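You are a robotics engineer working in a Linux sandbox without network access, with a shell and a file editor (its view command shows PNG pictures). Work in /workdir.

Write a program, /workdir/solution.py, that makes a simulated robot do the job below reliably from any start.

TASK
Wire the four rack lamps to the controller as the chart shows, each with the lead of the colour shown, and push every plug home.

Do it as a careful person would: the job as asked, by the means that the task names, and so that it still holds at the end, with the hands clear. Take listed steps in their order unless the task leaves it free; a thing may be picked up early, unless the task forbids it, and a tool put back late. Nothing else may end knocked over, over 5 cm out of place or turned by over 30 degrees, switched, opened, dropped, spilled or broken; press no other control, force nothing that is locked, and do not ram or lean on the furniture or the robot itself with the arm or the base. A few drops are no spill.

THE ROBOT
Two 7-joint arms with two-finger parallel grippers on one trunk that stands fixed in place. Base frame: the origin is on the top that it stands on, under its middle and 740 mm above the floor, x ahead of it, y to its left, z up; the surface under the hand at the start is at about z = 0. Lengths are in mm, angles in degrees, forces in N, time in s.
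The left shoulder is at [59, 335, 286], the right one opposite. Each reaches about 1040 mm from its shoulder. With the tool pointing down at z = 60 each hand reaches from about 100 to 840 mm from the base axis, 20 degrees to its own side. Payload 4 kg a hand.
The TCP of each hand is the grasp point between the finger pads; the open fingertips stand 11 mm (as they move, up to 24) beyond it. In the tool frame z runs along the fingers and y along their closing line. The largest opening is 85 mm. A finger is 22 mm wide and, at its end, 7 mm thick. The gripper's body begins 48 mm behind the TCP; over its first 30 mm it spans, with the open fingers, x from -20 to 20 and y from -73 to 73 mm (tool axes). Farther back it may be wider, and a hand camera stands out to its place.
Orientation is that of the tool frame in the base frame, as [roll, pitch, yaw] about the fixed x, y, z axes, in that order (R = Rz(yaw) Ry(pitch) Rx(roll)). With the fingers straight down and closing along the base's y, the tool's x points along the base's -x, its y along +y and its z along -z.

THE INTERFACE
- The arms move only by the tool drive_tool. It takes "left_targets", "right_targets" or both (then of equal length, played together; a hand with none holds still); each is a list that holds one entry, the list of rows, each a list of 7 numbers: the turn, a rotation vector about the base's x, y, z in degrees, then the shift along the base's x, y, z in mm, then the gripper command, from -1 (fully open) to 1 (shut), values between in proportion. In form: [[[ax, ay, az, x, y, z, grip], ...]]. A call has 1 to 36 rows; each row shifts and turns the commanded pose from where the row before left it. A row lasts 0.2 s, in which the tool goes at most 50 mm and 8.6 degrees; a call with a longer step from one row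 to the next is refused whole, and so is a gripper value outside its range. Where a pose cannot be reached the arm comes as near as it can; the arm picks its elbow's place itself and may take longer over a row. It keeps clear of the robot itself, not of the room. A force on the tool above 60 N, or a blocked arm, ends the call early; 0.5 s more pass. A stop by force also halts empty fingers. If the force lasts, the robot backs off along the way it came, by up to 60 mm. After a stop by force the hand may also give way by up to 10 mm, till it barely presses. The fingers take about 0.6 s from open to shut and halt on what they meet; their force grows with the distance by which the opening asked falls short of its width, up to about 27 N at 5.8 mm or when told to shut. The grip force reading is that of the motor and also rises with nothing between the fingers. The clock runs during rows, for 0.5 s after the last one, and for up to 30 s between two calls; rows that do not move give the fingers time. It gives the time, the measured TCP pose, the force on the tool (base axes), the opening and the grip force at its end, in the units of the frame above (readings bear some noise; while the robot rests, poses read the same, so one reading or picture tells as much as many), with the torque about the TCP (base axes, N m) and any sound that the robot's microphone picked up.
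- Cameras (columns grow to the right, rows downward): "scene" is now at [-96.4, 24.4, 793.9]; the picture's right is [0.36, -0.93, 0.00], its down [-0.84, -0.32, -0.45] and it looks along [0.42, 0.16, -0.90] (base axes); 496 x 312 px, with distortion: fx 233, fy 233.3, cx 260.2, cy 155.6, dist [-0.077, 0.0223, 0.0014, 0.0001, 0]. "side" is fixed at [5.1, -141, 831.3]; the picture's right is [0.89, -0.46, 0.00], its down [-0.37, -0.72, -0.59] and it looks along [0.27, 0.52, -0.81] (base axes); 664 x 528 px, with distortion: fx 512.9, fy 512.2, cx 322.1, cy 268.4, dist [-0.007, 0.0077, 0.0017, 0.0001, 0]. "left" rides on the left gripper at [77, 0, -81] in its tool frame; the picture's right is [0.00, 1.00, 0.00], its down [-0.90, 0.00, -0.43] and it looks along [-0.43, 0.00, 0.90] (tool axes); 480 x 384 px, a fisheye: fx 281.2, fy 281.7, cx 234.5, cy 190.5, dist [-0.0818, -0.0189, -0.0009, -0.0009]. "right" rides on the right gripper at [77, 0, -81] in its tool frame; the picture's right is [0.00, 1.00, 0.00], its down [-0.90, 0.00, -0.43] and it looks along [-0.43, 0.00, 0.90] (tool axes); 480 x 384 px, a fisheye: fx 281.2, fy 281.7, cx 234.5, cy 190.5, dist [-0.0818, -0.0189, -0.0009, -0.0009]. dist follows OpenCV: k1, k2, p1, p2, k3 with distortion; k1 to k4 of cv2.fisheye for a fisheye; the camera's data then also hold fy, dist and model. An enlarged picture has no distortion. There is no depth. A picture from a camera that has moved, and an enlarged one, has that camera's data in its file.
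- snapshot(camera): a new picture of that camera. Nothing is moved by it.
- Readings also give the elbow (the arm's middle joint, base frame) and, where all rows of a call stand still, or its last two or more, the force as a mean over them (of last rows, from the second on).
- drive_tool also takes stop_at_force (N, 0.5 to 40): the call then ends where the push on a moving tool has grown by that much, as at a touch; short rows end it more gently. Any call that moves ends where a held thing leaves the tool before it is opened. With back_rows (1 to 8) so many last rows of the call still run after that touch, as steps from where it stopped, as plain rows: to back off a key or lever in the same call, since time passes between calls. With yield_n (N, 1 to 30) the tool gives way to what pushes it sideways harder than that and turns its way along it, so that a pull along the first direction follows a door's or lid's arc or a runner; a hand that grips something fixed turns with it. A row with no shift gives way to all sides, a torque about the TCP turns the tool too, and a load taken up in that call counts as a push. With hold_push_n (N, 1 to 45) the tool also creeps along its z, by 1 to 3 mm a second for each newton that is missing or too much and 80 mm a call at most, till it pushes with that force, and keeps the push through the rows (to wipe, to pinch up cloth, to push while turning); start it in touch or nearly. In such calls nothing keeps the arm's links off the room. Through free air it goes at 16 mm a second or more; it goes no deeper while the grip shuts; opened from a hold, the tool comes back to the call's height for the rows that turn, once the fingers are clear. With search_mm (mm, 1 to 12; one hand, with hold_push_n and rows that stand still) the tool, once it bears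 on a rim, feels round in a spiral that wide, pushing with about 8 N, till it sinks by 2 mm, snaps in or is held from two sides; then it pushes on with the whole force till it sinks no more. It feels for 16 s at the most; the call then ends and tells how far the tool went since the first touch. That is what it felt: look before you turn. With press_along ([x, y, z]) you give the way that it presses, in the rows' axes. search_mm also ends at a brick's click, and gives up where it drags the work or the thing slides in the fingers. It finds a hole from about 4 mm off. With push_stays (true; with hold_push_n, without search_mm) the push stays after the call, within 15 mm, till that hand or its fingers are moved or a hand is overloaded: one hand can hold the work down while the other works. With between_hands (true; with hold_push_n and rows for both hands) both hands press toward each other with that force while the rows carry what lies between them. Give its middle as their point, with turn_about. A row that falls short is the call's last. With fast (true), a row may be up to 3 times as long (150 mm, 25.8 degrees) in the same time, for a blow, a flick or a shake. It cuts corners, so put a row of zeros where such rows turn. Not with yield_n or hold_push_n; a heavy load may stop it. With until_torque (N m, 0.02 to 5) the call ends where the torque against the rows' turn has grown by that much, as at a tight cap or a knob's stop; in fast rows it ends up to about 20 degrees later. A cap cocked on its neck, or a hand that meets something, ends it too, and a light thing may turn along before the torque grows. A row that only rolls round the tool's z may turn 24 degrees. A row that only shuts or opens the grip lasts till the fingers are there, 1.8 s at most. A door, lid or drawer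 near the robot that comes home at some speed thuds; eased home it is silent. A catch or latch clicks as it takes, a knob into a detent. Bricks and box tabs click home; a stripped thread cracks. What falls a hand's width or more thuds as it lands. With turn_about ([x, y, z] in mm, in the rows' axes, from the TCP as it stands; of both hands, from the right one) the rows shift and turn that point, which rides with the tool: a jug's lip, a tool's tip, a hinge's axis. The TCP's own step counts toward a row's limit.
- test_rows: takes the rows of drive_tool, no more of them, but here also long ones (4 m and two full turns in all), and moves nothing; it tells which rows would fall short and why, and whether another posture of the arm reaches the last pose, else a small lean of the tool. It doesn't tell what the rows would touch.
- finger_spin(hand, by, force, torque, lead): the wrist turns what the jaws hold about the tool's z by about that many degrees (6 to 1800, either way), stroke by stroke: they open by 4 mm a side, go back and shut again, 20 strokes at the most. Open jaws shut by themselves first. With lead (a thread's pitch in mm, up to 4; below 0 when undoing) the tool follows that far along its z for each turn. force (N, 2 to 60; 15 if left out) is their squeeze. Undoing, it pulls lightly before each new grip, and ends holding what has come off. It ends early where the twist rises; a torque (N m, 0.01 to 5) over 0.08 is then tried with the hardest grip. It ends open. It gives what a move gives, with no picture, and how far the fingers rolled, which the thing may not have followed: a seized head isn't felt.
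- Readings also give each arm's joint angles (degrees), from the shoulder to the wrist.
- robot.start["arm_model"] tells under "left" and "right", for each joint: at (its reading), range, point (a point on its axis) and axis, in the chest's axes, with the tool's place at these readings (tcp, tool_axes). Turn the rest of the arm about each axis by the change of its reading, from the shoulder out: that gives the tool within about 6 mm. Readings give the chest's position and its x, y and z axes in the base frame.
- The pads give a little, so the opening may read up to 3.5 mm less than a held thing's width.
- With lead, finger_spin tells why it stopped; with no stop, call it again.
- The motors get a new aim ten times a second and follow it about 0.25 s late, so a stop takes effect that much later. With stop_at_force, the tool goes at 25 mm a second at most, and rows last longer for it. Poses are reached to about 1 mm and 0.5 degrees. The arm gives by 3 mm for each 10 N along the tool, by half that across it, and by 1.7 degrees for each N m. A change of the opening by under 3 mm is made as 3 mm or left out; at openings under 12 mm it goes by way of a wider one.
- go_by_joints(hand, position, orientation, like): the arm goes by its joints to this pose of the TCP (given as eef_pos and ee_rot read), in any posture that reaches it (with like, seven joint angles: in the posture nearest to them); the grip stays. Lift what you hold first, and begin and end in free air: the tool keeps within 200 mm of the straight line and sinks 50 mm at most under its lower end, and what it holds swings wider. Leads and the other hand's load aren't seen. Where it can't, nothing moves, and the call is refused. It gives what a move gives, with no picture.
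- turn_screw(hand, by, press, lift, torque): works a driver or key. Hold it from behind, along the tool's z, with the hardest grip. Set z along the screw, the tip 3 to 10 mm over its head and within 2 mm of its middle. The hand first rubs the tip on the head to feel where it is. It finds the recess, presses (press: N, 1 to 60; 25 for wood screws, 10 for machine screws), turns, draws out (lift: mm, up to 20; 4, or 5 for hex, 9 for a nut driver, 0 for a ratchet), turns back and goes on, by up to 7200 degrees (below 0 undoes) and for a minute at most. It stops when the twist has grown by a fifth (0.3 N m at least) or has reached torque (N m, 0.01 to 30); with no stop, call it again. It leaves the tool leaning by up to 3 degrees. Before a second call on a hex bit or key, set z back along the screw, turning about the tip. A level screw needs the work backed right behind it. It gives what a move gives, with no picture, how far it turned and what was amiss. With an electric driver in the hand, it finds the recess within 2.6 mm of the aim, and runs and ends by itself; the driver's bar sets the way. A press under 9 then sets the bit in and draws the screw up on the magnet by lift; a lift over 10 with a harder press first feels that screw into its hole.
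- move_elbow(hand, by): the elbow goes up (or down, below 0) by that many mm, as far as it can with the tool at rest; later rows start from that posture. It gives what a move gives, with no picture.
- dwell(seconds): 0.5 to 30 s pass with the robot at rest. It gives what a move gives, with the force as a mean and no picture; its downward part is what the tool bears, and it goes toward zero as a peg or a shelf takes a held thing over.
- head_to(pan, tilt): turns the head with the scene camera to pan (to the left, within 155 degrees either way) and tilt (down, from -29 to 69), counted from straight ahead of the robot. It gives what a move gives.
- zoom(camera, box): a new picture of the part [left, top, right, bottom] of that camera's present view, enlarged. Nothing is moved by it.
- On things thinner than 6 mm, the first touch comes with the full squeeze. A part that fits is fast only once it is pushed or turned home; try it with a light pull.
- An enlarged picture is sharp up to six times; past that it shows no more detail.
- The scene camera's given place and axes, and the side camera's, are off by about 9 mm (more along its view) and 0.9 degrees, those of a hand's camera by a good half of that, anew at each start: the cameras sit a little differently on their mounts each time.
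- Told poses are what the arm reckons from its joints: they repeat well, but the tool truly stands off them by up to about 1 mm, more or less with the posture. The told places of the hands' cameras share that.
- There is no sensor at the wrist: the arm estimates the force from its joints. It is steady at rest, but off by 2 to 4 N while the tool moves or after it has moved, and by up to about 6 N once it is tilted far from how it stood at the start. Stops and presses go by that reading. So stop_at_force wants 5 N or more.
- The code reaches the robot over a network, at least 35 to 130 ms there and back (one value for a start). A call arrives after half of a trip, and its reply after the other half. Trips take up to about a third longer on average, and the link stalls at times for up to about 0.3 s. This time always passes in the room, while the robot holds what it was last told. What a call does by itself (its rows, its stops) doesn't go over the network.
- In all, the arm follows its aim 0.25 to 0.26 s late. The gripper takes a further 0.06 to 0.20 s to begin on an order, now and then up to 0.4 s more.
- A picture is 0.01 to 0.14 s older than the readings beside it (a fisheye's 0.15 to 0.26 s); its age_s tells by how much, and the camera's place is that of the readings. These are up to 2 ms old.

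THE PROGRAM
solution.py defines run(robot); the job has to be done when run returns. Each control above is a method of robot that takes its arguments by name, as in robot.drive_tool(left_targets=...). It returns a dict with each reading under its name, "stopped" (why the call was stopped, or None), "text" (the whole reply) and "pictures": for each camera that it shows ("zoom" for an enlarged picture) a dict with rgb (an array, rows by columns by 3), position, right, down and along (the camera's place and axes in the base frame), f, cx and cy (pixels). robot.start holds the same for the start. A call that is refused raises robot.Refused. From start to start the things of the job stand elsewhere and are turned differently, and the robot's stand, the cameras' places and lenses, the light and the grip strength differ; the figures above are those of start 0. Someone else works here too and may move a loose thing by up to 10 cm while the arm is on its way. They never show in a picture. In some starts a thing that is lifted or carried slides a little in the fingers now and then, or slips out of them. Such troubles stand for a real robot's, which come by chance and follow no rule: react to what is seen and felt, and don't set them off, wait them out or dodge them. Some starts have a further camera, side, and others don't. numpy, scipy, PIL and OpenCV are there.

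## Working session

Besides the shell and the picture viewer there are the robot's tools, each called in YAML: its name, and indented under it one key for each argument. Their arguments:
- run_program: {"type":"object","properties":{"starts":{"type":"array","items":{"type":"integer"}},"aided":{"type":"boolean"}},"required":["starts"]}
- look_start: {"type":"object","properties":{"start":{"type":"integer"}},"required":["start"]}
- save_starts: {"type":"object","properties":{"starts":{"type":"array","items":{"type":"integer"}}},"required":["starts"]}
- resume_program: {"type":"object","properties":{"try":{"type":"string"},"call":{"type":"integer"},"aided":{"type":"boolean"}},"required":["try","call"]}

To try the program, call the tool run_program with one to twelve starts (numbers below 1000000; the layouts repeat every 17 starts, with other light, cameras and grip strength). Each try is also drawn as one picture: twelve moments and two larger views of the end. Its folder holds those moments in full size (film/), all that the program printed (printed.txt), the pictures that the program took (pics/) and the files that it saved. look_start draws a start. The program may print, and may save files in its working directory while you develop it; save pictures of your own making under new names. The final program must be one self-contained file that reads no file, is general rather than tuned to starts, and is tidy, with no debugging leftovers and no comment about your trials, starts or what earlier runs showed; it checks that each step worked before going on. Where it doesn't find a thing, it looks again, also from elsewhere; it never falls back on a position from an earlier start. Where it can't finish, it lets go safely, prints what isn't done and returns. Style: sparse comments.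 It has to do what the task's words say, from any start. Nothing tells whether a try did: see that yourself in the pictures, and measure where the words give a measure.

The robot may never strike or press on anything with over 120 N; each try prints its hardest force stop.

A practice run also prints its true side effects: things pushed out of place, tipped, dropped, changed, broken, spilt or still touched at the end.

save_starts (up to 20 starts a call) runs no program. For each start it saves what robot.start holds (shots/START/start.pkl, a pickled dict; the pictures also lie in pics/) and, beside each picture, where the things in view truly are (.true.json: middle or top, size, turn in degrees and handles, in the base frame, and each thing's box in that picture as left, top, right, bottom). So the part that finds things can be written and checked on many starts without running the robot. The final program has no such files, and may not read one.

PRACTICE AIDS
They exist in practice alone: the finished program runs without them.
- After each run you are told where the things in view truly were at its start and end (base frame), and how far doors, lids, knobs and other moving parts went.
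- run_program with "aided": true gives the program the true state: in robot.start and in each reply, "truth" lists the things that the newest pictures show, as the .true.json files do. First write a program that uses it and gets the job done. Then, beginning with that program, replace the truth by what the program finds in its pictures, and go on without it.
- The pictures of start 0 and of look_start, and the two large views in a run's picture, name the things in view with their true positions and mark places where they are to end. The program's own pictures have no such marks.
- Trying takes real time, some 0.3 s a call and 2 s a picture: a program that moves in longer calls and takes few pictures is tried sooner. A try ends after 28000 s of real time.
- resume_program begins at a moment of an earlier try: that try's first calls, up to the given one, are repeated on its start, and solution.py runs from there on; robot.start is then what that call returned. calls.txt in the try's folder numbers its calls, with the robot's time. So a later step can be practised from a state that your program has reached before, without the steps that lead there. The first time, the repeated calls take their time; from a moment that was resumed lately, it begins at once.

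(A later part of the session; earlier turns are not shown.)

```bash
cd /workdir && cat src/f_grasp.py src/g_plan.py
```

```text
# ---------------------------------------------------------------- grasps

# Where a plug can be gripped: how far ahead of the body's middle, its width there, and the cost.
GRIP_PLACES = [(-5, BODY[1], 0.0), (-9, BODY[1], 0.3), (0, BODY[1], 0.5), (-13, BODY[1], 1.5),
               (8, BODY[1], 1.5), (-18, BODY[1], 2.5), (17, BODY[1], 2.5), (27, NOSE[1], 3.0)]
OPENINGS = (31, 24, 20, 16)
ATTITUDES = [(tilt, lean, hand_axes(0, tilt, lean))
             for tilt in (12, 6, 22, 32, -5, -20) for lean in (0, -7, 7, -14, 14, -21, 21)]
FINGERTIP = 24.2
DEEPEST = 27.5
ON_EDGE = (BODY[1] + BODY[2]) / 2  # a grip narrower than this is on a plug that lies on its side


@dataclass
class Grasp:
    hand: Pose
    held: Pose  # the pose in the hand of the plug, or of the cord where it is pinched
    width: float
    opening: float
    cost: float
    behind: float = 0.0
    covered: bool = False

    @property
    def thing(self):
        return self.hand @ self.held

    @property
    def depth(self):
        """How far beyond the TCP the held thing's axis passes between the fingers."""
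        axis = self.held.R[:, 0]
        return self.held.p[2] - self.held.p[0] * axis[2] / axis[0]

    @property
    def approach(self):
        """Where the hand looks from, where it lines up, and where it grips."""
        near = self.hand.shifted(-self.hand.R[:, 2] * 32)
        return [near.shifted(33 * UP), near, self.hand]

    def upright_at(self, pose):
        """The hand, fingers straight down, that has the held thing at this place and heading."""
        R = hand_axes(pose.heading - heading_of(FINGERS_DOWN @ self.held.R[:, 0]))
        return Pose(pose.p - R @ self.held.p, R)


def plug_in_hand(along, tilt, depth):
    R = hand_axes(0, tilt)
    return Pose(np.array([along, 0, 0]) - R[:, 2] * depth, R).inverse()


def patch(xs, ys, z=0.0):
    return np.array([(x, y, z) for x in xs for y in ys], float)


def tip_drop(R, opening):
    """How far the lowest corner of the fingertips lies under the TCP."""
    return FINGERTIP * -R[2, 2] + 11 * abs(R[2, 0]) + (opening / 2 + 7) * abs(R[2, 1])


def swept(frame, width, opening):
    """Points on the bench that the fingers come down on, or close over."""
    beside = np.arange(width / 2 + 2, opening / 2 + 7.6, 1.0)
    return frame.to_world(patch(np.arange(-12, 12.1, 1.5), np.r_[beside, -beside])) * [1, 1, 0] + 4 * UP


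def fits(room, grasp, boxes, cords):
    """Whether the open hand gets to the grasp clear of the room and the boxes, with no cord between its fingers."""
    x, y, z = grasp.hand.to_local(cords).T
    if np.any((np.abs(x) < 16) & (np.abs(y) < grasp.opening / 2 + 7) & (z < FINGERTIP + 8)):
        return False
    points = np.vstack([grasp.hand.shifted(-grasp.hand.R[:, 2] * back).to_world(hand_outline(grasp.opening))
                        for back in (0, 10, 22, 40)])
    return all(box_distance(points, *box).min() > 1 for box in boxes) and room.clearance(points) > 2.5


def crossings(plug, sight):
    """Where along the plug other leads' cords run over it."""
    others = np.max([share for colour, share in sight.shares.items() if colour != plug.colour], axis=0)
    along = np.arange(-TAIL, TIP, 1.0)
    top = plug.pose.to_world(patch(along, np.arange(-3, 3.1, 1.5), 8)).reshape(len(along), -1, 3)
    return along[(sight.read(others, top) > 0.3).mean(axis=1) > 0.3]


def body_grasps(room, plug, sight, boxes, cords, pluggable_only):
    """Ways to take a plug by its sides, the best first."""
    clutter = sight.leads * ~(silhouette(sight.view, plug.pose, 2.0) & (sight.shares[plug.colour] > 0.1))
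    crossed, options = crossings(plug, sight), []
    for (along, width, awkward), opening in itertools.product(GRIP_PLACES, OPENINGS):
        pluggable = -15 < along <= 0 and not np.any(crossed > along)
        if np.any(np.abs(crossed - along) < 12) or opening < width + 4 or pluggable_only and not pluggable:
            continue
        middle = plug.pose.ahead(along)
        tips = middle.to_world(patch((-10, 0, 10), np.outer((-1, 1), opening / 2 + np.array([0, 7])).ravel(), -1))
        if room.clearance(tips, boxes) < 0.5:
            continue
        littered = min((sight.read(clutter, swept(middle, width, opening)) > 0.3).mean() / 0.04, 1.0)
        for (tilt, lean, attitude), floor in itertools.product(ATTITUDES, (1.5, 5.2)):
            R = plug.pose.R @ attitude
            depth = max(18.5, (floor - 0.08 * abs(lean) + tip_drop(R, opening) - middle.p[2]) / -R[2, 2])
            cost = awkward + ((31 - opening) / 9) ** 2 + abs(tilt - 12) / 8 + (lean / 10) ** 2
            cost += max(depth - 21, 0) ** 2 / 8 + littered * (2 if floor > 5 else 14)
            if depth < DEEPEST - 0.5 - (BODY[1] - width):
                hand = Pose(middle.p - R[:, 2] * depth, R)
                options.append((cost, along, tilt, lean, depth, hand, width, opening, pluggable))
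    taken = set()
    for cost, along, tilt, lean, depth, hand, width, opening, pluggable in sorted(options, key=lambda o: o[0]):
        kind = (tilt, lean, 0 if pluggable else along)
        if kind not in taken:
            grasp = Grasp(hand, plug_in_hand(along, tilt, depth), width, opening, cost, covered=len(crossed) > 0)
            if fits(room, grasp, boxes, cords):
                taken.add(kind)
                yield grasp


def pinches(room, sight, frame, behind, boxes, cords):
    """The best ways to pinch a cord at a frame, for either heading of the hand and several tilts."""
    costs = {opening: 2 + (20 - opening) / 6 + 100 * (sight.read(sight.leads, swept(frame, 6.5, opening)) > 0.3).mean()
             for opening in (20, 11)}
    for backwards, tilt in itertools.product((0, 180), (0, 15, 25)):
        options = []
        for (opening, cost), lean in itertools.product(costs.items(), (0, -9, 9)):
            R = hand_axes(frame.heading + backwards, tilt, lean)
            hand = Pose(frame.p - R[:, 2] * (tip_drop(R, 6) - frame.p[2]) / -R[2, 2], R)
            cost += (tilt / 14) ** 2 + abs(lean) / 4
            options.append(Grasp(hand, hand.inverse() @ frame, 2 * CORD_RADIUS, opening, cost, behind))
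        options.sort(key=lambda grasp: grasp.cost)
        yield from itertools.islice((grasp for grasp in options if fits(room, grasp, boxes, cords)), 1)
# ---------------------------------------------------------------- planning

@dataclass
class Plan:
    """An arm takes a plug or its cord through the goals: into a socket, or to a better place."""
    cost: float
    plug: Plug
    arm: Arm
    grasp: Grasp
    goals: list
    socket: Socket = None

    @property
    def hoists(self):
        return self.goals[0].p[2] > TRAVEL_HEIGHT

    @property
    def rolls(self):
        return abs(self.goals[-1].R[2, 1]) > 0.5


class Planner(Station):
    """Finds the loose plugs and decides what to do with them."""

    def __init__(self, robot):
        super().__init__(robot)
        self.plugs, self.sights, self.fixed = [], [], {}
        self.tried, self.ghosts, self.on_edge = [], [], []
        self.steps, self.hoists, self.rolls = (collections.Counter() for _ in range(3))
        self.uppermost = None
        self.haste = 0.0

    def open_sockets(self, colour):
        return [s for s in self.sockets if s.colour == colour and not s.plugged]

    def loose_plugs(self, colour):
        return [p for p in self.plugs if p.colour == colour]

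    def sight(self, arm, points):
        if arm.side not in self.bench:
            self.bench[arm.side] = bench_colour(next(View(picture) for a, picture, _, _ in self.sightings if a is arm))
        return Sight(arm.look(points), self.bench[arm.side])

    def add_sight(self, sight):
        for socket in self.sockets:
            if socket.plugged:
                sight.hide(socket.colour, socket.home)
        self.sights.append(sight)

    def best_sight(self, points):
        return next((s for s in self.sights[::-1] if s.view.sees(points).all()), self.sights[0])

    def obstacles(self, near, but=None):
        """Boxes round the plugs near a place, and round the cords that stand out from the sockets."""
        boxes = [box for p in self.plugs if p is not but and p.score for box in p.boxes()]
        boxes += [(s.home.ahead(-20), np.array([34.0, 8.5, 8.0])) for s in self.sockets if s.plugged]
        return [box for box in boxes if np.linalg.norm(box[0].p - near) < 130]

    def fixed_points(self, lowest=0.0):
        """Where cords may be that would pull at a socket if a hand took them along."""
        points = np.vstack([np.zeros((0, 3)), *self.fixed.values()])
        return points[points[:, 2] > lowest]

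    def overhang(self, places, reach):
        """From 1 right under a hanging cord to 0 well beyond reach of any."""
        distance, _ = KDTree(self.fixed_points(20)[:, :2]).query(places[:, :2], distance_upper_bound=2 * reach)
        return np.exp(-(distance / reach) ** 2)

    # ---- finding

    def find_plugs(self):
        room = self.room
        self.sights, self.plugs = [], []
        view = self.head.top_view((room.front - 400, room.middle - 480), (room.front + 60, room.middle + 480))
        top = Sight(view, self.bench["head"])
        self.add_sight(top)
        self.fixed = {}
        for colour in self.fixed_leads():
            parts = [top.hanging_points(colour, s.home.ahead(-TAIL)) for s in self.sockets if s.colour == colour and s.plugged]
            self.fixed[colour] = np.vstack(parts if self.open_sockets(colour) else [*parts, top.cord_points(colour)])
        for colour in filter(self.open_sockets, COLOURS):
            found = [p for p in top.plugs(colour) if room.clearance(p.pose.p[None]) > 0
                     and (p.score > 0.75 or not is_among(p.pose.p, self.ghosts, 12))]
            self.plugs += found[:len(self.open_sockets(colour))]
        log("PLUGS", [(p.colour[0], *desc(p.pose)[[0, 1, 3]].round().astype(int).tolist(), round(p.score, 2)) for p in self.plugs])  #D

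    def look_again(self, colour):
        """Looks with the head turned. Failing that, takes the place where the cord leads out of sight for the plug."""
        self.head.turn_to(0.7 * heading_of([450, self.room.middle]) + (-1) ** self.steps[colour] * 20, 66)
        self.find_plugs()
        self.face_bench()
        if not self.loose_plugs(colour):
            self.follow_to_end(colour)

    def follow_to_end(self, colour):
        taken = [s.home.p for s in self.sockets if s.colour == colour and s.plugged]
        ends = self.sights[0].cord_ends(colour, self.steps[colour])
        if not ends:
            raise Trouble(f"the {colour} lead is not to be seen")
        end = max(ends, key=lambda end: sum(np.linalg.norm(end.p - place) for place in taken))
        self.plugs.append(Plug(colour, end.ahead(TAIL), 0.0))

    def look_closer(self, plan):
        """Looks at what is to be gripped with the hand's camera. Tells whether it is there."""
        plug, thing = plan.plug, plan.grasp.thing
        sight = self.sight(plan.arm, box_corners(Pose(thing.p, plan.arm.aim.R), [55, 55, 0]))
        self.fixed = {colour: points[sight.allows(colour, points)] for colour, points in self.fixed.items()}
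        self.add_sight(sight)
        for other in sorted(self.plugs, key=lambda p: p is not plug):
            if sight.view.sees(box_corners(other.pose, [TAIL, 10, 0])).all():
                pose = sight.locate(other, 9, 24) or other is plug and sight.locate(other, 22, 180)
                if pose and (other is plug or np.linalg.norm(pose.p - plug.pose.p) > 11):
                    other.pose, other.score = pose, 1.0
                elif other is plug:
                    self.ghosts.append(plug.pose.p)
                    plug.score = 0.0
        self.plugs = [p for p in self.plugs if p is plug or np.linalg.norm(p.pose.p - plug.pose.p) > 11]
        if plan.grasp.behind:
            return plug.score == 1 or sight.centre_on_cord(plug.colour, thing, 8.0)[1] > 0.45
        return plug.score > 0

    # ---- which lead

    def next_lead(self):
        """A lead that is begun comes first; then one that leaves the robot's middle free, lies on top, and in front."""
        top, fixed = self.sights[0], self.fixed_leads()

        def urgency(colour):
            sockets, others = self.open_sockets(colour), set(COLOURS) - {colour}
            inwards = sum(s.pose.p[1] - self.room.middle for s in sockets) * self.room.middle < 0
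            cuts = top.pieces(colour, fixed - {colour}) - top.pieces(colour, others)
            front = np.mean([p.pose.p[0] for p in self.loose_plugs(colour)] or [self.room.front])
            return self.steps[colour] // 8, len(sockets), colour != self.uppermost, inwards, cuts, front

        return min(filter(self.open_sockets, COLOURS), key=urgency)

    def fixed_leads(self):
        return {s.colour for s in self.sockets if s.plugged}

    def plan(self, colour):
        """A lead under fixed cords is hoisted onto them first, or it would link with them on its way."""
        may_hoist = colour not in self.fixed_leads() and colour != self.uppermost and self.hoists[colour] < 3
        if may_hoist and self.sights[0].touches(colour, self.fixed_leads()):
            planners = [self.plan_hoisting, self.plan_plugging, self.plan_moving]
        else:
            planners = [self.plan_plugging, *[self.plan_hoisting] * may_hoist, self.plan_moving]
        plan = next(filter(None, (planner(colour) for planner in planners)), None)
        if not plan:
            self.follow_to_end(colour)
            plan = self.plan_moving(colour)
        if not plan:
            raise Trouble(f"the {colour} lead cannot be taken anywhere")
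        log("PLAN", colour, plan.socket or ("hoist" if plan.hoists else "roll" if plan.rolls else "move"), plan.arm.side, "cost %.1f %.1f" % (plan.cost, plan.grasp.cost), "behind", round(plan.grasp.behind), "held", plan.grasp.held.p.round(), "open", plan.grasp.opening, desc(plan.grasp.hand).round(), "" if plan.socket else desc(plan.goals[plan.hoists - 1].ahead(plan.grasp.behind * (not plan.hoists))).round())  #D
        return plan

    # ---- grasps

    def side_grasps(self, plug, pluggable_only, count):
        sight = self.best_sight(box_corners(plug.pose, [TAIL, 20, 0]))
        grasps = body_grasps(self.room, plug, sight, self.obstacles(plug.pose.p, plug), self.fixed_points(10), pluggable_only)
        return list(itertools.islice(grasps, count if plug.score else 0))

    def pinches_at(self, colour, frame, behind):
        sight = self.best_sight(box_corners(frame, [16, 20, 0]))
        frame, seen = sight.centre_on_cord(colour, frame, 3.0 if sight is self.sights[0] else 8.0)
        grasps = pinches(self.room, sight, frame, behind, self.obstacles(frame.p), self.fixed_points())
        return list(grasps) if seen > 0.45 else []

    def cord_grasps(self, plug, length):
        frames = self.best_sight(box_corners(plug.tail.ahead(-10), [14, 10, 0])).follow_cord(plug.colour, plug.tail, 19)
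        frames += self.sights[0].follow_cord(plug.colour, frames[-1], length - TAIL - 12)[1:]
        return [grasp for k in range(2, len(frames), 2)
                for grasp in self.pinches_at(plug.colour, frames[k], TAIL + k * CORD_STEP)]

    def bight_grasps(self, colour):
        """Pinches of a lead where it is farthest from its plugs."""
        top, grasps = self.sights[0], []
        points = top.cord_points(colour)
        points = points[self.room.clearance(points[:, None]) > 10]
        behind = np.min([np.linalg.norm(points - p.pose.p, axis=1) for p in self.loose_plugs(colour)], axis=0)
        left = (behind > max(behind.max(initial=0) - 90, 120)) & (behind < LEAD_LENGTH / 2 + 60)
        while left.any():
            k = np.argmax(behind * left)
            left &= np.linalg.norm(points - points[k], axis=1) > 12
            grasps += self.pinches_at(colour, top.frame_on_cord(colour, points[k]), min(behind[k], LEAD_LENGTH / 2))
        return grasps

    def effort(self, arm, grasp):
        """The cost of a grasp for an arm: more where one was tried already, less where the hand hovers."""
        distances = np.linalg.norm(np.reshape(self.tried, (-1, 3)) - grasp.thing.p, axis=1)
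        travel = -self.haste if arm.is_at(grasp.approach[0], 16, 16) else 2 if arm in self.working else 3
        return grasp.cost + 6 * np.exp(-(distances / 18) ** 2).sum() + travel

    # ---- ways

    def carry_way(self, arm, grasp, goals):
        """The hand's way from a grasp: out, up, across to the held thing's first goal, and through the others."""
        back = -45 * direction(grasp.thing.heading)
        out = grasp.hand.shifted(-grasp.hand.R[:, 2] * 18)
        if grasp.covered and self.room.clearance(out.shifted(back).to_world(hand_outline(15))) > 5:
            out = grasp.hand.shifted(back + 5 * UP)
        thing, height = out @ grasp.held, goals[0].p[2]
        ahead = self.room.front - thing.p[0]
        ahead = np.clip(ahead, 85, 130) if height > TRAVEL_HEIGHT else max(ahead, 62)
        lifted = Pose(np.array([self.room.front - ahead, thing.p[1], height]), thing.R)
        up = grasp.upright_at(lifted) if arm.spans([grasp.upright_at(lifted)], 20) else lifted @ grasp.held.inverse()
        return [out, up, grasp.upright_at(goals[0])] + [goal @ grasp.held.inverse() for goal in goals[1:]]

    def whole_way(self, plan):
        return plan.grasp.approach + self.carry_way(plan.arm, plan.grasp, plan.goals)

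    def is_clear(self, way, opening=15):
        points = [pose.to_world(hand_outline(opening)) for pose in between(way[0], way[1:], 25.0, 15.0)]
        return self.room.clearance(np.vstack(points)) > 2.5

    def can_go_on(self, arm, way):
        """The cost of the way from where the arm now hovers, if it is near."""
        near = arm.is_at(way[0], 70, 45) and self.is_clear([arm.aim, way[0]], arm.opening)
        return arm.way_cost(way) if near else NO_WAY

    def choose(self, options, limit):
        """The option that costs least, with the arm's strain counted in."""
        best, tests = None, 0
        for plan in sorted(options, key=lambda option: option.cost):
            if plan.cost > limit - 1 or tests > 40:
                break
            way = self.whole_way(plan)
            if plan.arm.spans(way) and self.is_clear(way[3:]):
                tests += 1
                strain = self.can_go_on(plan.arm, way)
                if strain > 8:
                    strain = min(strain, plan.arm.least_cost(way) + 2)
                if plan.cost + strain < limit:
                    plan.cost = limit = plan.cost + strain
                    best = plan
        return best

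    # ---- into a socket

    def sockets_for(self, plug):
        """The left half of a lead goes to the left socket, which leaves the cord untwisted."""
        sockets = self.open_sockets(plug.colour)
        others = [p for p in self.loose_plugs(plug.colour) if p is not plug and p.score]
        if len(sockets) < 2 or not others:
            return sockets
        return sockets[:1] if self.sights[0].is_left_of(plug, others[0]) else sockets[1:]

    def plan_plugging(self, colour):
        pairs = [(plug, socket) for plug in self.loose_plugs(colour) for socket in self.sockets_for(plug)
                 if not is_among(plug.pose.p, self.on_edge, 25)]
        best = None
        for plug, socket in pairs:
            goals = [socket.plug_at(-35).at_height(CARRY_HEIGHT), socket.plug_at(-14), socket.home]
            options = [Plan(self.effort(arm, grasp) + 6 * socket.framed * (len(pairs) > 1), plug, arm, grasp, goals, socket)
                       for grasp in self.side_grasps(plug, True, 20) for arm in self.arms]
            best = self.choose(options, best.cost if best else 26) or best
        return best

    # ---- to a better place

    def open_places(self, colour, headings, nearest):
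        """Places on the bench, with headings, from which a hand can take a plug to a socket."""
        places = patch(np.arange(nearest, self.room.front - 94, 16.0), self.room.middle + np.arange(-330, 331, 16.0), BODY[2] / 2)
        headings = np.repeat(headings, len(places))
        places = np.tile(places, (len(headings) // len(places), 1))
        held, wrists = plug_in_hand(-5, 6, 20).inverse(), places + HAND_LENGTH * UP
        reached = [arm.reaches(wrists, 30) & arm.reaches(wrists - 55 * direction(headings), 10) for arm in self.arms]
        good = np.ones(len(places), bool)
        for socket in self.open_sockets(colour):
            good &= np.any([r & arm.spans([socket.home @ held]) for r, arm in zip(reached, self.arms)], axis=0)
        return places[good], headings[good]

    def plan_moving(self, colour):
        options = []
        for plug in self.loose_plugs(colour):
            if is_among(plug.pose.p, self.on_edge, 25):
                for roll, bonus in ((ROLL, -18), (-ROLL, -14)):
                    options += self.moves(plug, self.cord_grasps(plug, 68), roll * (-1) ** self.rolls[colour], bonus)
            options += self.moves(plug, self.side_grasps(plug, False, 40) + self.cord_grasps(plug, 340))
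        return self.choose(options, 90)

    def moves(self, plug, grasps, roll=0.0, extra=0.0):
        options = []
        for arm in self.arms:
            costs = [(self.effort(arm, g) + g.behind / 30 + extra, g) for g in grasps if arm.spans(g.approach)]
            options += [Plan(cost + more, plug, arm, grasp, goals) for cost, grasp in sorted(costs, key=lambda c: c[0])[:30]
                        for more, goals in self.destinations(arm, plug, grasp, roll, 5 if roll else 2)]
        return options

    def destinations(self, arm, plug, grasp, roll, count):
        """Goals that leave a plug in the open, rolled over by so much, with their costs."""
        start, dragged = grasp.thing, grasp.behind > STIFF_LENGTH
        places, headings = self.open_places(plug.colour, start.heading + np.array([0] if dragged else range(-80, 81, 20)), 150)
        if dragged:
            headings = heading_of(plug.pose.p - places)
        ways, distance = direction(headings), np.linalg.norm(places - plug.pose.p, axis=1)
        ends = places - ways * grasp.behind
        cost = 45 * self.sights[0].crowding(plug.colour, 0.5, places[:, None] + ways[:, None] * np.array([[-25], [0], [20]]))
        cost += distance / 70 + np.abs(wrap(headings - start.heading)) / 45 + np.abs(wrap(headings)) / 60
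        cost += 12 * self.overhang(places, 35) + 6 * self.overhang(ends, 25)
        cost += 3 * np.max([self.overhang(ends + part * (start.p - ends), 15) for part in np.arange(0.1, 0.9, 0.1)], axis=0)
        for other in self.loose_plugs(plug.colour):
            cost += 6 * np.exp(-(np.linalg.norm(places - other.pose.p, axis=1) / 80) ** 2) * (other is not plug)
        for spot in self.tried:
            cost += 3 * np.exp(-(np.linalg.norm(places - spot, axis=1) / 40) ** 2)
        wrists = ends + HAND_LENGTH * (np.cos(np.radians(roll)) * UP + np.sin(np.radians(roll)) * np.cross(ways, UP))
        good = (distance > 55 * (roll == 0)) & (ends[:, 0] > 120) & (ends[:, 0] < self.room.front - 70)
        good &= arm.reaches(wrists) & (wrists[:, 0] > 120) & (wrists[:, 0] < self.room.front)
        for socket in self.sockets:
            if socket.colour == plug.colour and socket.plugged:
                good &= np.linalg.norm(ends - socket.home.p, axis=1) < LEAD_LENGTH - 115 - grasp.behind
        found = []
        for k in cheapest(cost, good, places, count):
            end = Pose(ends[k], axes(headings[k], 0, roll)).at_height(min(start.p[2], BODY[2] / 2) + 2)
            if roll:
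                end = end.shifted(UP * (12 - (end @ grasp.held.inverse()).to_world(hand_outline(6))[:, 2].min()))
            found.append((cost[k], [Pose(end.p, axes(end.heading)).at_height(60), end]))
        return found

    def plan_hoisting(self, colour):
        plug, options = self.loose_plugs(colour)[0], []
        grasps = self.bight_grasps(colour)
        for arm in self.arms:
            costs = [(self.effort(arm, g) + (LEAD_LENGTH / 2 - g.behind) / 8, g) for g in grasps if arm.spans(g.approach)]
            options += [Plan(cost + more, plug, arm, grasp, goals) for cost, grasp in sorted(costs, key=lambda c: c[0])[:16]
                        for more, goals in self.landings(arm, colour, grasp, 3)]
        return self.choose(options, 70)

    def landings(self, arm, colour, grasp, count):
        """Goals that lift a lead clear by its bight and lay it down with both plugs in the open, with their costs."""
        start, span = grasp.thing, LEAD_LENGTH / 2 - 25
        height = min(LEAD_LENGTH - grasp.behind + 30, 410)
        heading = heading_of(np.mean([p.pose.p for p in self.loose_plugs(colour)], axis=0) - start.p)
        places, headings = self.open_places(colour, heading + np.arange(-160, 161, 20), 200)
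        ways, turns = direction(headings), wrap(headings - heading)
        ends = places - span * ways
        around = patch((-40, 0, 40), (-40, 0, 40))
        cost = 70 * self.sights[0].crowding(colour, 0.0, places[:, None] + around)
        cost += np.abs(turns) / 40 + np.abs(wrap(headings)) / 40 + np.abs(places[:, 0] - self.room.front + 135) / 25
        cost += np.abs(places[:, 1] - np.mean([s.pose.p[1] for s in self.open_sockets(colour)])) / 60
        cost += 12 * self.overhang(places, 70)
        good = (ends[:, 0] > 130) & (ends[:, 0] < self.room.front - 75)
        good &= arm.reaches(ends + (HAND_LENGTH + 15) * UP) & arm.reaches(places + 20 * ways + (HAND_LENGTH + height + 15) * UP)
        arc = ((20, height), (-70, 270), (-180, 150), (-span, 25))
        return [(cost[k], [grasp.upright_at(Pose(places[k] + along * ways[k], axes(start.heading + turns[k])).at_height(z))
                           @ grasp.held for along, z in arc]) for k in cheapest(cost, good, np.hstack([places, ends]), count)]
```

```bash
cd /workdir && cat src/d_plugs.py src/z_dev.py
```

```text
# ---------------------------------------------------------------- plugs and cords

def chroma(rgb):
    rgb = rgb + 12 * BENCH_COLOUR
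    return rgb / rgb.sum(axis=-1, keepdims=True)


def colour_shares(rgb, bench):
    """How much of each lead's colour a pixel holds: 0 on the bench and on grey, 1 on the lead."""
    off = chroma(rgb.astype(np.float32) * (BENCH_COLOUR / bench * bench.sum())) - BENCH_COLOUR
    shares = {}
    for name, colour in COLOURS.items():
        way = colour - BENCH_COLOUR
        along = off @ unit(way)
        across = np.sqrt(np.maximum((off ** 2).sum(axis=-1) - along ** 2, 0))
        stray = np.maximum(across - 0.2 * along - 0.035, 0)
        shares[name] = np.clip((along - 4 * stray) / np.linalg.norm(way), 0, 1).astype(np.float32)
    return shares


def bench_colour(view):
    pixels = cv2.blur(view.rgb, (3, 3))[::3, ::3].reshape(-1, 3).astype(float)
    pixels = chroma(pixels[pixels.sum(axis=1) > 180])
    colour = BENCH_COLOUR
    for radius in (0.05, 0.035, 0.025):
        near = pixels[np.linalg.norm(pixels - colour, axis=1) < radius]
        colour = np.median(near, axis=0) if len(near) > 200 else colour
    return colour


def ring(x, radius):
    a = np.radians(np.arange(0, 360, 15))
    return np.column_stack([np.full(len(a), x), radius * np.cos(a), radius * np.sin(a)])


@functools.cache
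def plug_parts():
    """Corner points of the plug's convex parts."""
    corners = np.array(list(itertools.product((-1, 1), repeat=3)))
    octant = unit(np.array([c for c in itertools.product(range(4), repeat=3) if sum(c) == 3], float))
    return {"body": np.vstack([c * (BODY / 2 - BODY_ROUNDING + BODY_ROUNDING * octant) for c in corners]),
            "relief": np.vstack([ring(-BODY[0] / 2, RELIEF_RADII[0]), ring(-TAIL, RELIEF_RADII[1])]),
            "nose": corners * NOSE / 2 + [BODY[0] / 2 + NOSE[0] / 2, 0, 0],
            "cord": np.vstack([ring(-TAIL, CORD_RADIUS), ring(-TAIL - 10, CORD_RADIUS)])}


def plug_pattern(heading, sight):
    """Weights for matching a plug on a map with 1 mm pixels, seen along the given direction."""
    masks = {}
    for name, points in plug_parts().items():
        points = points @ axes(heading).T
        flat = points[:, :2] - points[:, 2:] * sight[:2] / sight[2]
        hull = cv2.convexHull(np.round((flat[:, ::-1] + 42) * 16).astype(np.int32))
        masks[name] = cv2.fillConvexPoly(np.zeros((85, 85), np.uint8), hull, 1, shift=4)
    coloured = masks["body"] | masks["relief"]
    if axes(heading)[:, 0] @ sight < 0:
        coloured &= ~masks["nose"]
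    inner = cv2.erode(coloured, np.ones((2, 2)))
    around = cv2.dilate(coloured, np.ones((9, 9))) & ~cv2.dilate(coloured | masks["cord"], np.ones((2, 2)))
    weights = inner + 0.5 * (masks["cord"] & ~inner) - 0.5 * around - 0.7 * (masks["nose"] & ~coloured)
    return (weights / weights[weights > 0].sum()).astype(np.float32)


def match_plug(view, share, near, reach, headings=range(0, 360, 8)):
    """The best-matching pose of a lying plug near a place, and its score."""
    span = np.arange(-reach - 42, reach + 43)
    x, y = np.meshgrid(near[0] + span, near[1] + span, indexing="ij")
    patch = np.minimum(view.sample(share, np.dstack([x, y, np.full(x.shape, near[2])])) / 0.7, 1)
    best = (None, -1.0)
    for heading in headings:
        score = cv2.matchTemplate(patch, plug_pattern(heading, near - view.pose.p), cv2.TM_CCORR)
        if score.max() > best[1]:
            i, j = np.unravel_index(score.argmax(), score.shape)
            best = Pose(near + [i - reach, j - reach, 0], axes(heading)), float(score.max())
    return best


def outline(view, pose):
    """Points of the plug's coloured outline in its own frame, and the outward normals in the picture."""
    hulls = {}
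    for name, points in plug_parts().items():
        uv = view.project(pose.to_world(points))
        order = cv2.convexHull(uv.astype(np.float32), returnPoints=False)[:, 0]
        side = np.roll(uv[order], -1, axis=0) - uv[order]
        hulls[name] = points[order], uv[order], unit(side[:, ::-1] * [1, -1]), np.linalg.norm(side, axis=1)
    mm = view.focal[0] / view.pose.to_local(pose.p)[2]
    nose_in_front = pose.to_local(view.pose.p)[0] > BODY[0] / 2
    found = []
    for name, others in (("body", ["relief", "cord"] + ["nose"] * int(nose_in_front)), ("relief", ["body", "cord"])):
        corners, _, normals, lengths = hulls[name]
        ends = np.cumsum(lengths)
        at = np.arange(0, ends[-1], 0.7 * mm)
        k = np.searchsorted(ends, at)
        part = ((ends[k] - at) / lengths[k])[:, None]
        points = corners[k] * part + np.roll(corners, -1, axis=0)[k] * (1 - part)
        uv = view.project(pose.to_world(points))
        free = view.sees(pose.to_world(points), 3)
        for other in others:
            free &= ((uv[:, None] - hulls[other][1]) * hulls[other][2]).sum(axis=2).max(axis=1) > 0.7 * mm
        found.append((points[free], normals[k][free]))
    return *map(np.vstack, zip(*found)), mm


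def find_edges(view, share, pose, reach):
    """Where the picture shows the outline: model points, their normals and pixels, and weights."""
    points, normals, mm = outline(view, pose)
    uv = view.project(pose.to_world(points))
    steps = np.arange(-reach - 0.6, reach + 0.61, 0.1)
    grid = uv[:, None] + normals[:, None] * steps[:, None] * mm
    profiles = ndimage.map_coordinates(share, [grid[..., 1], grid[..., 0]], order=1, mode="nearest")
    fall = -ndimage.gaussian_filter1d(profiles, max(2.5, 12 / mm), axis=1, order=1) * max(6.5, 32 / mm)
    fall *= 1 - 0.5 * (steps / steps[-1]) ** 2
    shifts = steps[0] + 0.1 * np.array([peak_place(f) for f in fall])
    return points, normals / mm, uv + normals * shifts[:, None] * mm, np.clip(fall.max(axis=1) / 0.25, 0, 1) ** 2


def fit_plug(view, share, prior, spread, start=None, gripped=False):
    """Fits the plug's outline to the picture. Gives the pose and the share of the outline that fits.

    spread tells how far the pose may lie from the prior, along and about the prior's axes. The last
    two unknowns are how much thinner the plug looks: all round, and where the pads cover its sides.
    """
    def pose_at(x):
        return prior @ Pose(x[:3], turn(x[3:6]))

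    def misses(x):
        sides = (np.abs(points[:, 1]) > BODY[1] / 2 - 0.6) & (points[:, 0] > -BODY[0] / 2 - 0.1)
        return ((view.project(pose_at(x).to_world(points)) - uv) * normals).sum(axis=1) + x[6] + x[7] * sides

    offset = prior.inverse() @ (start or prior)
    x, spread = np.r_[offset.p, rotvec(offset.R), 0.0, 0.0], np.r_[spread, 0.1, 1.0 if gripped else 0.01]
    for reach in (4.0, 2.5, 1.5, 1.0, 1.0):
        points, normals, uv, strength = find_edges(view, share, pose_at(x), reach)
        if len(strength) < 30:
            return prior, 0.0
        for _ in range(4):
            miss = misses(x)
            J = np.column_stack([(misses(x + d) - miss) / 1e-3 for d in 1e-3 * np.eye(8)])
            weights = strength / (1 + (miss / (0.25 * reach)) ** 2) ** 2 / (0.35 * reach) ** 2
            x = x - np.linalg.solve(J.T * weights @ J + np.diag(spread ** -2.0), J.T * weights @ miss + x / spread ** 2)
    return pose_at(x), float(np.mean(strength * (np.abs(misses(x)) < 0.45)))


def silhouette(view, pose, margin):
    """Mask of the pixels that a plug covers."""
    mask = np.zeros(view.rgb.shape[:2], np.uint8)
    for points in plug_parts().values():
        uv = np.clip(view.project(pose.to_world(points)), -5000, 5000)
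        cv2.fillConvexPoly(mask, cv2.convexHull(np.round(uv).astype(np.int32)), 1)
    size = 2 * round(min(margin * view.focal[0] / np.linalg.norm(pose.p - view.pose.p), 30)) + 1
    return cv2.dilate(mask, np.ones((size, size))) > 0


@dataclass(eq=False)
class Plug:
    """A loose plug; with no score, it is only where the cord goes out of sight."""
    colour: str
    pose: Pose
    score: float

    @property
    def tail(self):
        return Pose(self.pose.ahead(-TAIL).p, axes(self.pose.heading))

    def boxes(self):
        return [(self.pose, BODY / 2), (self.pose.ahead(TIP - NOSE[0] / 2), NOSE / 2),
                (self.pose.ahead(RELIEF_LENGTH / 2 - TAIL), np.array([RELIEF_LENGTH / 2, 4.0, 4.0]))]


def distinct(plugs):
    kept = []
    for plug in sorted(plugs, key=lambda p: -p.score):
        if all(np.linalg.norm(plug.pose.p - other.pose.p) > 13 for other in kept):
            kept.append(plug)
    return kept


class Sight:
    """A view with the leads' colours picked out."""

    def __init__(self, view, bench):
        self.view, self.shares = view, colour_shares(view.rgb, bench)
        self.leads = np.max(list(self.shares.values()), axis=0)

    def hide(self, colour, pose):
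        self.shares[colour] = self.shares[colour] * ~silhouette(self.view, pose, 2.0)

    def read(self, image, points):
        points = np.asarray(points)
        return self.view.sample(image, points.reshape(-1, points.shape[-2], 3)).reshape(points.shape[:-1])

    def plugs(self, colour):
        """Likely plugs in a top view, the best first."""
        thick, found = cv2.blur(self.shares[colour], (12, 12)), []
        for _ in range(10):
            row, column = np.unravel_index(thick.argmax(), thick.shape)
            if thick[row, column] < 0.3:
                break
            cv2.circle(thick, (int(column), int(row)), 15, 0, -1)
            pose, score = match_plug(self.view, self.shares[colour], self.view.at_height([column, row], BODY[2] / 2), 12)
            if score > 0.45:
                found.append(Plug(colour, pose, score))
        return distinct(found)

    def locate(self, plug, reach, turns):
        """The exact pose of a plug in a close view, or None."""
        share = self.shares[plug.colour]
        headings = plug.pose.heading + np.arange(-turns, turns + 1, 8)
        guess, score = match_plug(self.view, share, plug.pose.at_height(BODY[2] / 2).p, reach, headings)
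        pose, support = fit_plug(self.view, share, guess.at_height(8.0), [6, 6, 4, 7, 9, 10], guess)
        log("  locate", plug.colour, desc(pose), round(score, 2), round(support, 2))  #D
        if support < 0.45 or score < 0.45 or pose.p[2] < 3:
            return None
        if pose.p[2] < BODY[2] / 2 + 0.3:
            return Pose(self.view.at_height(self.view.project(pose.p), BODY[2] / 2), axes(pose.heading))
        return Pose(pose.p, axes(pose.heading, pose.pitch))

    def follow_cord(self, colour, start, length):
        """Frames along a cord from the start on, each with its x pointing back along it."""
        frames, lost = [start], 0
        turns = np.arange(-40, 41, 8.0)
        while len(frames) * CORD_STEP < length and lost < 6:
            here = frames[-1]
            ways = -direction(here.heading + turns)
            scores = self.read(self.shares[colour], here.p + ways[:, None] * np.arange(3, 17.0)[:, None]).mean(axis=1)
            k = np.argmax(scores * (1 - (turns / 90) ** 2)) if scores.max() > 0.15 else len(turns) // 2
            lost = lost + 1 if scores.max() < 0.15 else 0
            height = max(CORD_RADIUS, here.p[2] - 0.6 - 0.15 * max(here.p[2] - 7, 0))
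            frames.append(Pose(here.p + CORD_STEP * ways[k], axes(here.heading + turns[k])).at_height(height))
        return frames[:len(frames) - lost]

    def centre_on_cord(self, colour, frame, reach):
        """The frame moved aside and turned to lie on its cord, and how well the cord shows there."""
        aside, angle = (g.ravel() for g in np.meshgrid(np.arange(-reach, reach + 0.1, 0.5), np.arange(-24, 25, 4.0)))
        places = frame.p + aside[:, None] * frame.R[:, 1]
        along, across = (g.ravel()[:, None] for g in np.meshgrid(np.arange(-12, 13, 3.0), (-1.5, 0, 1.5)))
        ways = direction(frame.heading + angle)[:, None]
        scores = self.read(self.shares[colour], places[:, None] + along * ways + across * np.cross(UP, ways)).mean(axis=1)
        best = np.argmax(scores - 0.01 * np.abs(aside) - 0.001 * np.abs(angle))
        return Pose(places[best], axes(frame.heading + angle[best])), float(scores[best])

    def hanging_points(self, colour, tail):
        """Where the cord from a socket may be; a top view leaves its height open."""
        start = Pose(self.view.at_height(self.view.project(tail.p), CORD_RADIUS), tail.R)
        return np.array([self.view.at_height(self.view.project(frame.p), z)
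                         for k, frame in enumerate(self.follow_cord(colour, start, HANGING_LENGTH))
                         for z in np.arange(CORD_RADIUS, min(54, 10 + (HANGING_LENGTH - k * CORD_STEP) / 2.8), 5)])

    def allows(self, colour, points):
        """Which of the points may lie on a cord, going by this close view."""
        mask = self.near([colour], round(5 * self.view.focal[0] / self.view.pose.p[2])).astype(np.float32)
        return ~self.view.sees(points) | (self.read(mask, points[None])[0] > 0.5)

    def cord_points(self, colour):
        return self.view.at_height(np.argwhere(cv2.blur(self.shares[colour], (3, 3)) > 0.6)[:, ::-1], CORD_RADIUS)

    def frame_on_cord(self, colour, place):
        tries = [self.centre_on_cord(colour, Pose(place, axes(heading)), 2.0) for heading in range(0, 180, 45)]
        return max(tries, key=lambda t: t[1])[0]

    def cord_ends(self, colour, seed):
        """Where a cord goes out of sight, both ways from a random point of it, as poses that point outwards."""
        points = self.cord_points(colour)
        if not len(points):
            return []
        start = self.frame_on_cord(colour, np.random.default_rng(seed).choice(points))
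        ends = [self.follow_cord(colour, Pose(start.p, axes(start.heading + turned)), LEAD_LENGTH)[-1]
                for turned in (0, 180)]
        return [Pose(end.p, axes(end.heading + 180)) for end in ends]

    def is_left_of(self, plug, other):
        """Whether a plug's half of the lead runs on the left of the other half, looking towards the plugs."""
        halves = [self.follow_cord(p.colour, p.tail, 220) for p in (plug, other)]
        return sum(np.cross(a.R[:, 0] + b.R[:, 0], a.p - b.p)[2] for a, b in zip(*halves)) > 0

    def crowding(self, colour, weight, places):
        """How thickly leads lie round places of a top view; the given lead counts with its own weight."""
        leads = (self.leads > 0.3) - np.float32(1 - weight) * (self.shares[colour] > 0.3)
        return self.read(cv2.blur(leads, (49, 49)), places).mean(axis=-1)

    def near(self, colours, pixels):
        """Mask of the given leads and what is next to them."""
        mask = np.zeros(self.leads.shape, bool)
        for colour in colours:
            mask |= self.shares[colour] > 0.3
        return ndimage.binary_dilation(mask, iterations=pixels)

    def touches(self, colour, others):
        return np.sum((self.shares[colour] > 0.3) & self.near(others, 3)) > 10

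    def pieces(self, colour, bridges):
        """Into how many pieces a lead is cut by what lies on it, not counting the given colours."""
        own = self.shares[colour] > 0.3
        labels, _ = ndimage.label(own | self.near(bridges, 2), np.ones((3, 3)))
        return int((np.bincount(labels[own]) > 40).sum())

# ---- DEV
import pickle as _pk, time as _tm, os as _os
np.set_printoptions(precision=2, suppress=True, linewidth=250)
def desc(p): return np.r_[p.p, Rotation.from_matrix(p.R).as_euler('ZYX', degrees=True)].round(1)
def log(*a):
    with open('log.txt', 'a') as f: print(*a, file=f)
_print = print
def print(*a, **k):
    if 'file' not in k: return log('>>>', *a)
    _print(*a, **k)
_call = Link.call
_LOG = []
def _dev_call(self, name, **a):
    t = _tm.time()
    try:
        r = _call(self, name, **a)
    except Exception as e:
        log('      REFUSED', name, str(e)[:200]); raise
    n = len(_LOG) + 1
    if r.get('clock', 0) > 1600: raise RuntimeError('dev time cap')
    _LOG.append(name)
    if name in ('drive_tool', 'go_by_joints'):
        h = a.get('hand') or ('left' if 'left_targets' in a else 'right')
        extra = [l[:130] for l in r['text'].split('\n') if not l.startswith(('left_', 'right_', 'chest', 'head', 'clock')) and 'allow a turn' not in l and 'stops so far' not in l]
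        log('      #%d %s %s t=%.0f' % (n, name[:2], h[0], r['clock']), r[h + '_eef_pos'], [round(v) for v in r[h + '_ee_rot']], 'F', r[h + '_force'], 'g', r[h + '_finger_gap'], 'q', [round(v) for v in r[h + '_joint angles']], ('!! ' + str(extra)) if extra else '')
    elif r.get('pictures'):
        for c, p in r['pictures'].items():
            with open('p%03d.pkl' % n, 'wb') as f:
                q = dict(p); q['rgb'] = cv2.imencode('.png', p['rgb'][..., ::-1])[1]
                J = _JOB[0]
                err = {'scene': J.head.mount_error, **{x.side: x.mount_error for x in J.arms}}[a.get('camera', 'scene')]
                _pk.dump(dict(picture=q, camera=a.get('camera'), truth=r.get('truth'), err=err, bench=J.bench, state={k: v for k, v in self.state.items() if k not in ('pictures', 'text', 'truth')}), f)
        log('      #%d %s %s' % (n, name, a.get('camera')), p['rgb'].shape[:2], round(p['f']))
    return r
Link.call = _dev_call
_JOB = []
_init = Job.__init__
def _dev_init(self, robot):
    _JOB.append(self); _init(self, robot)
Job.__init__ = _dev_init
```

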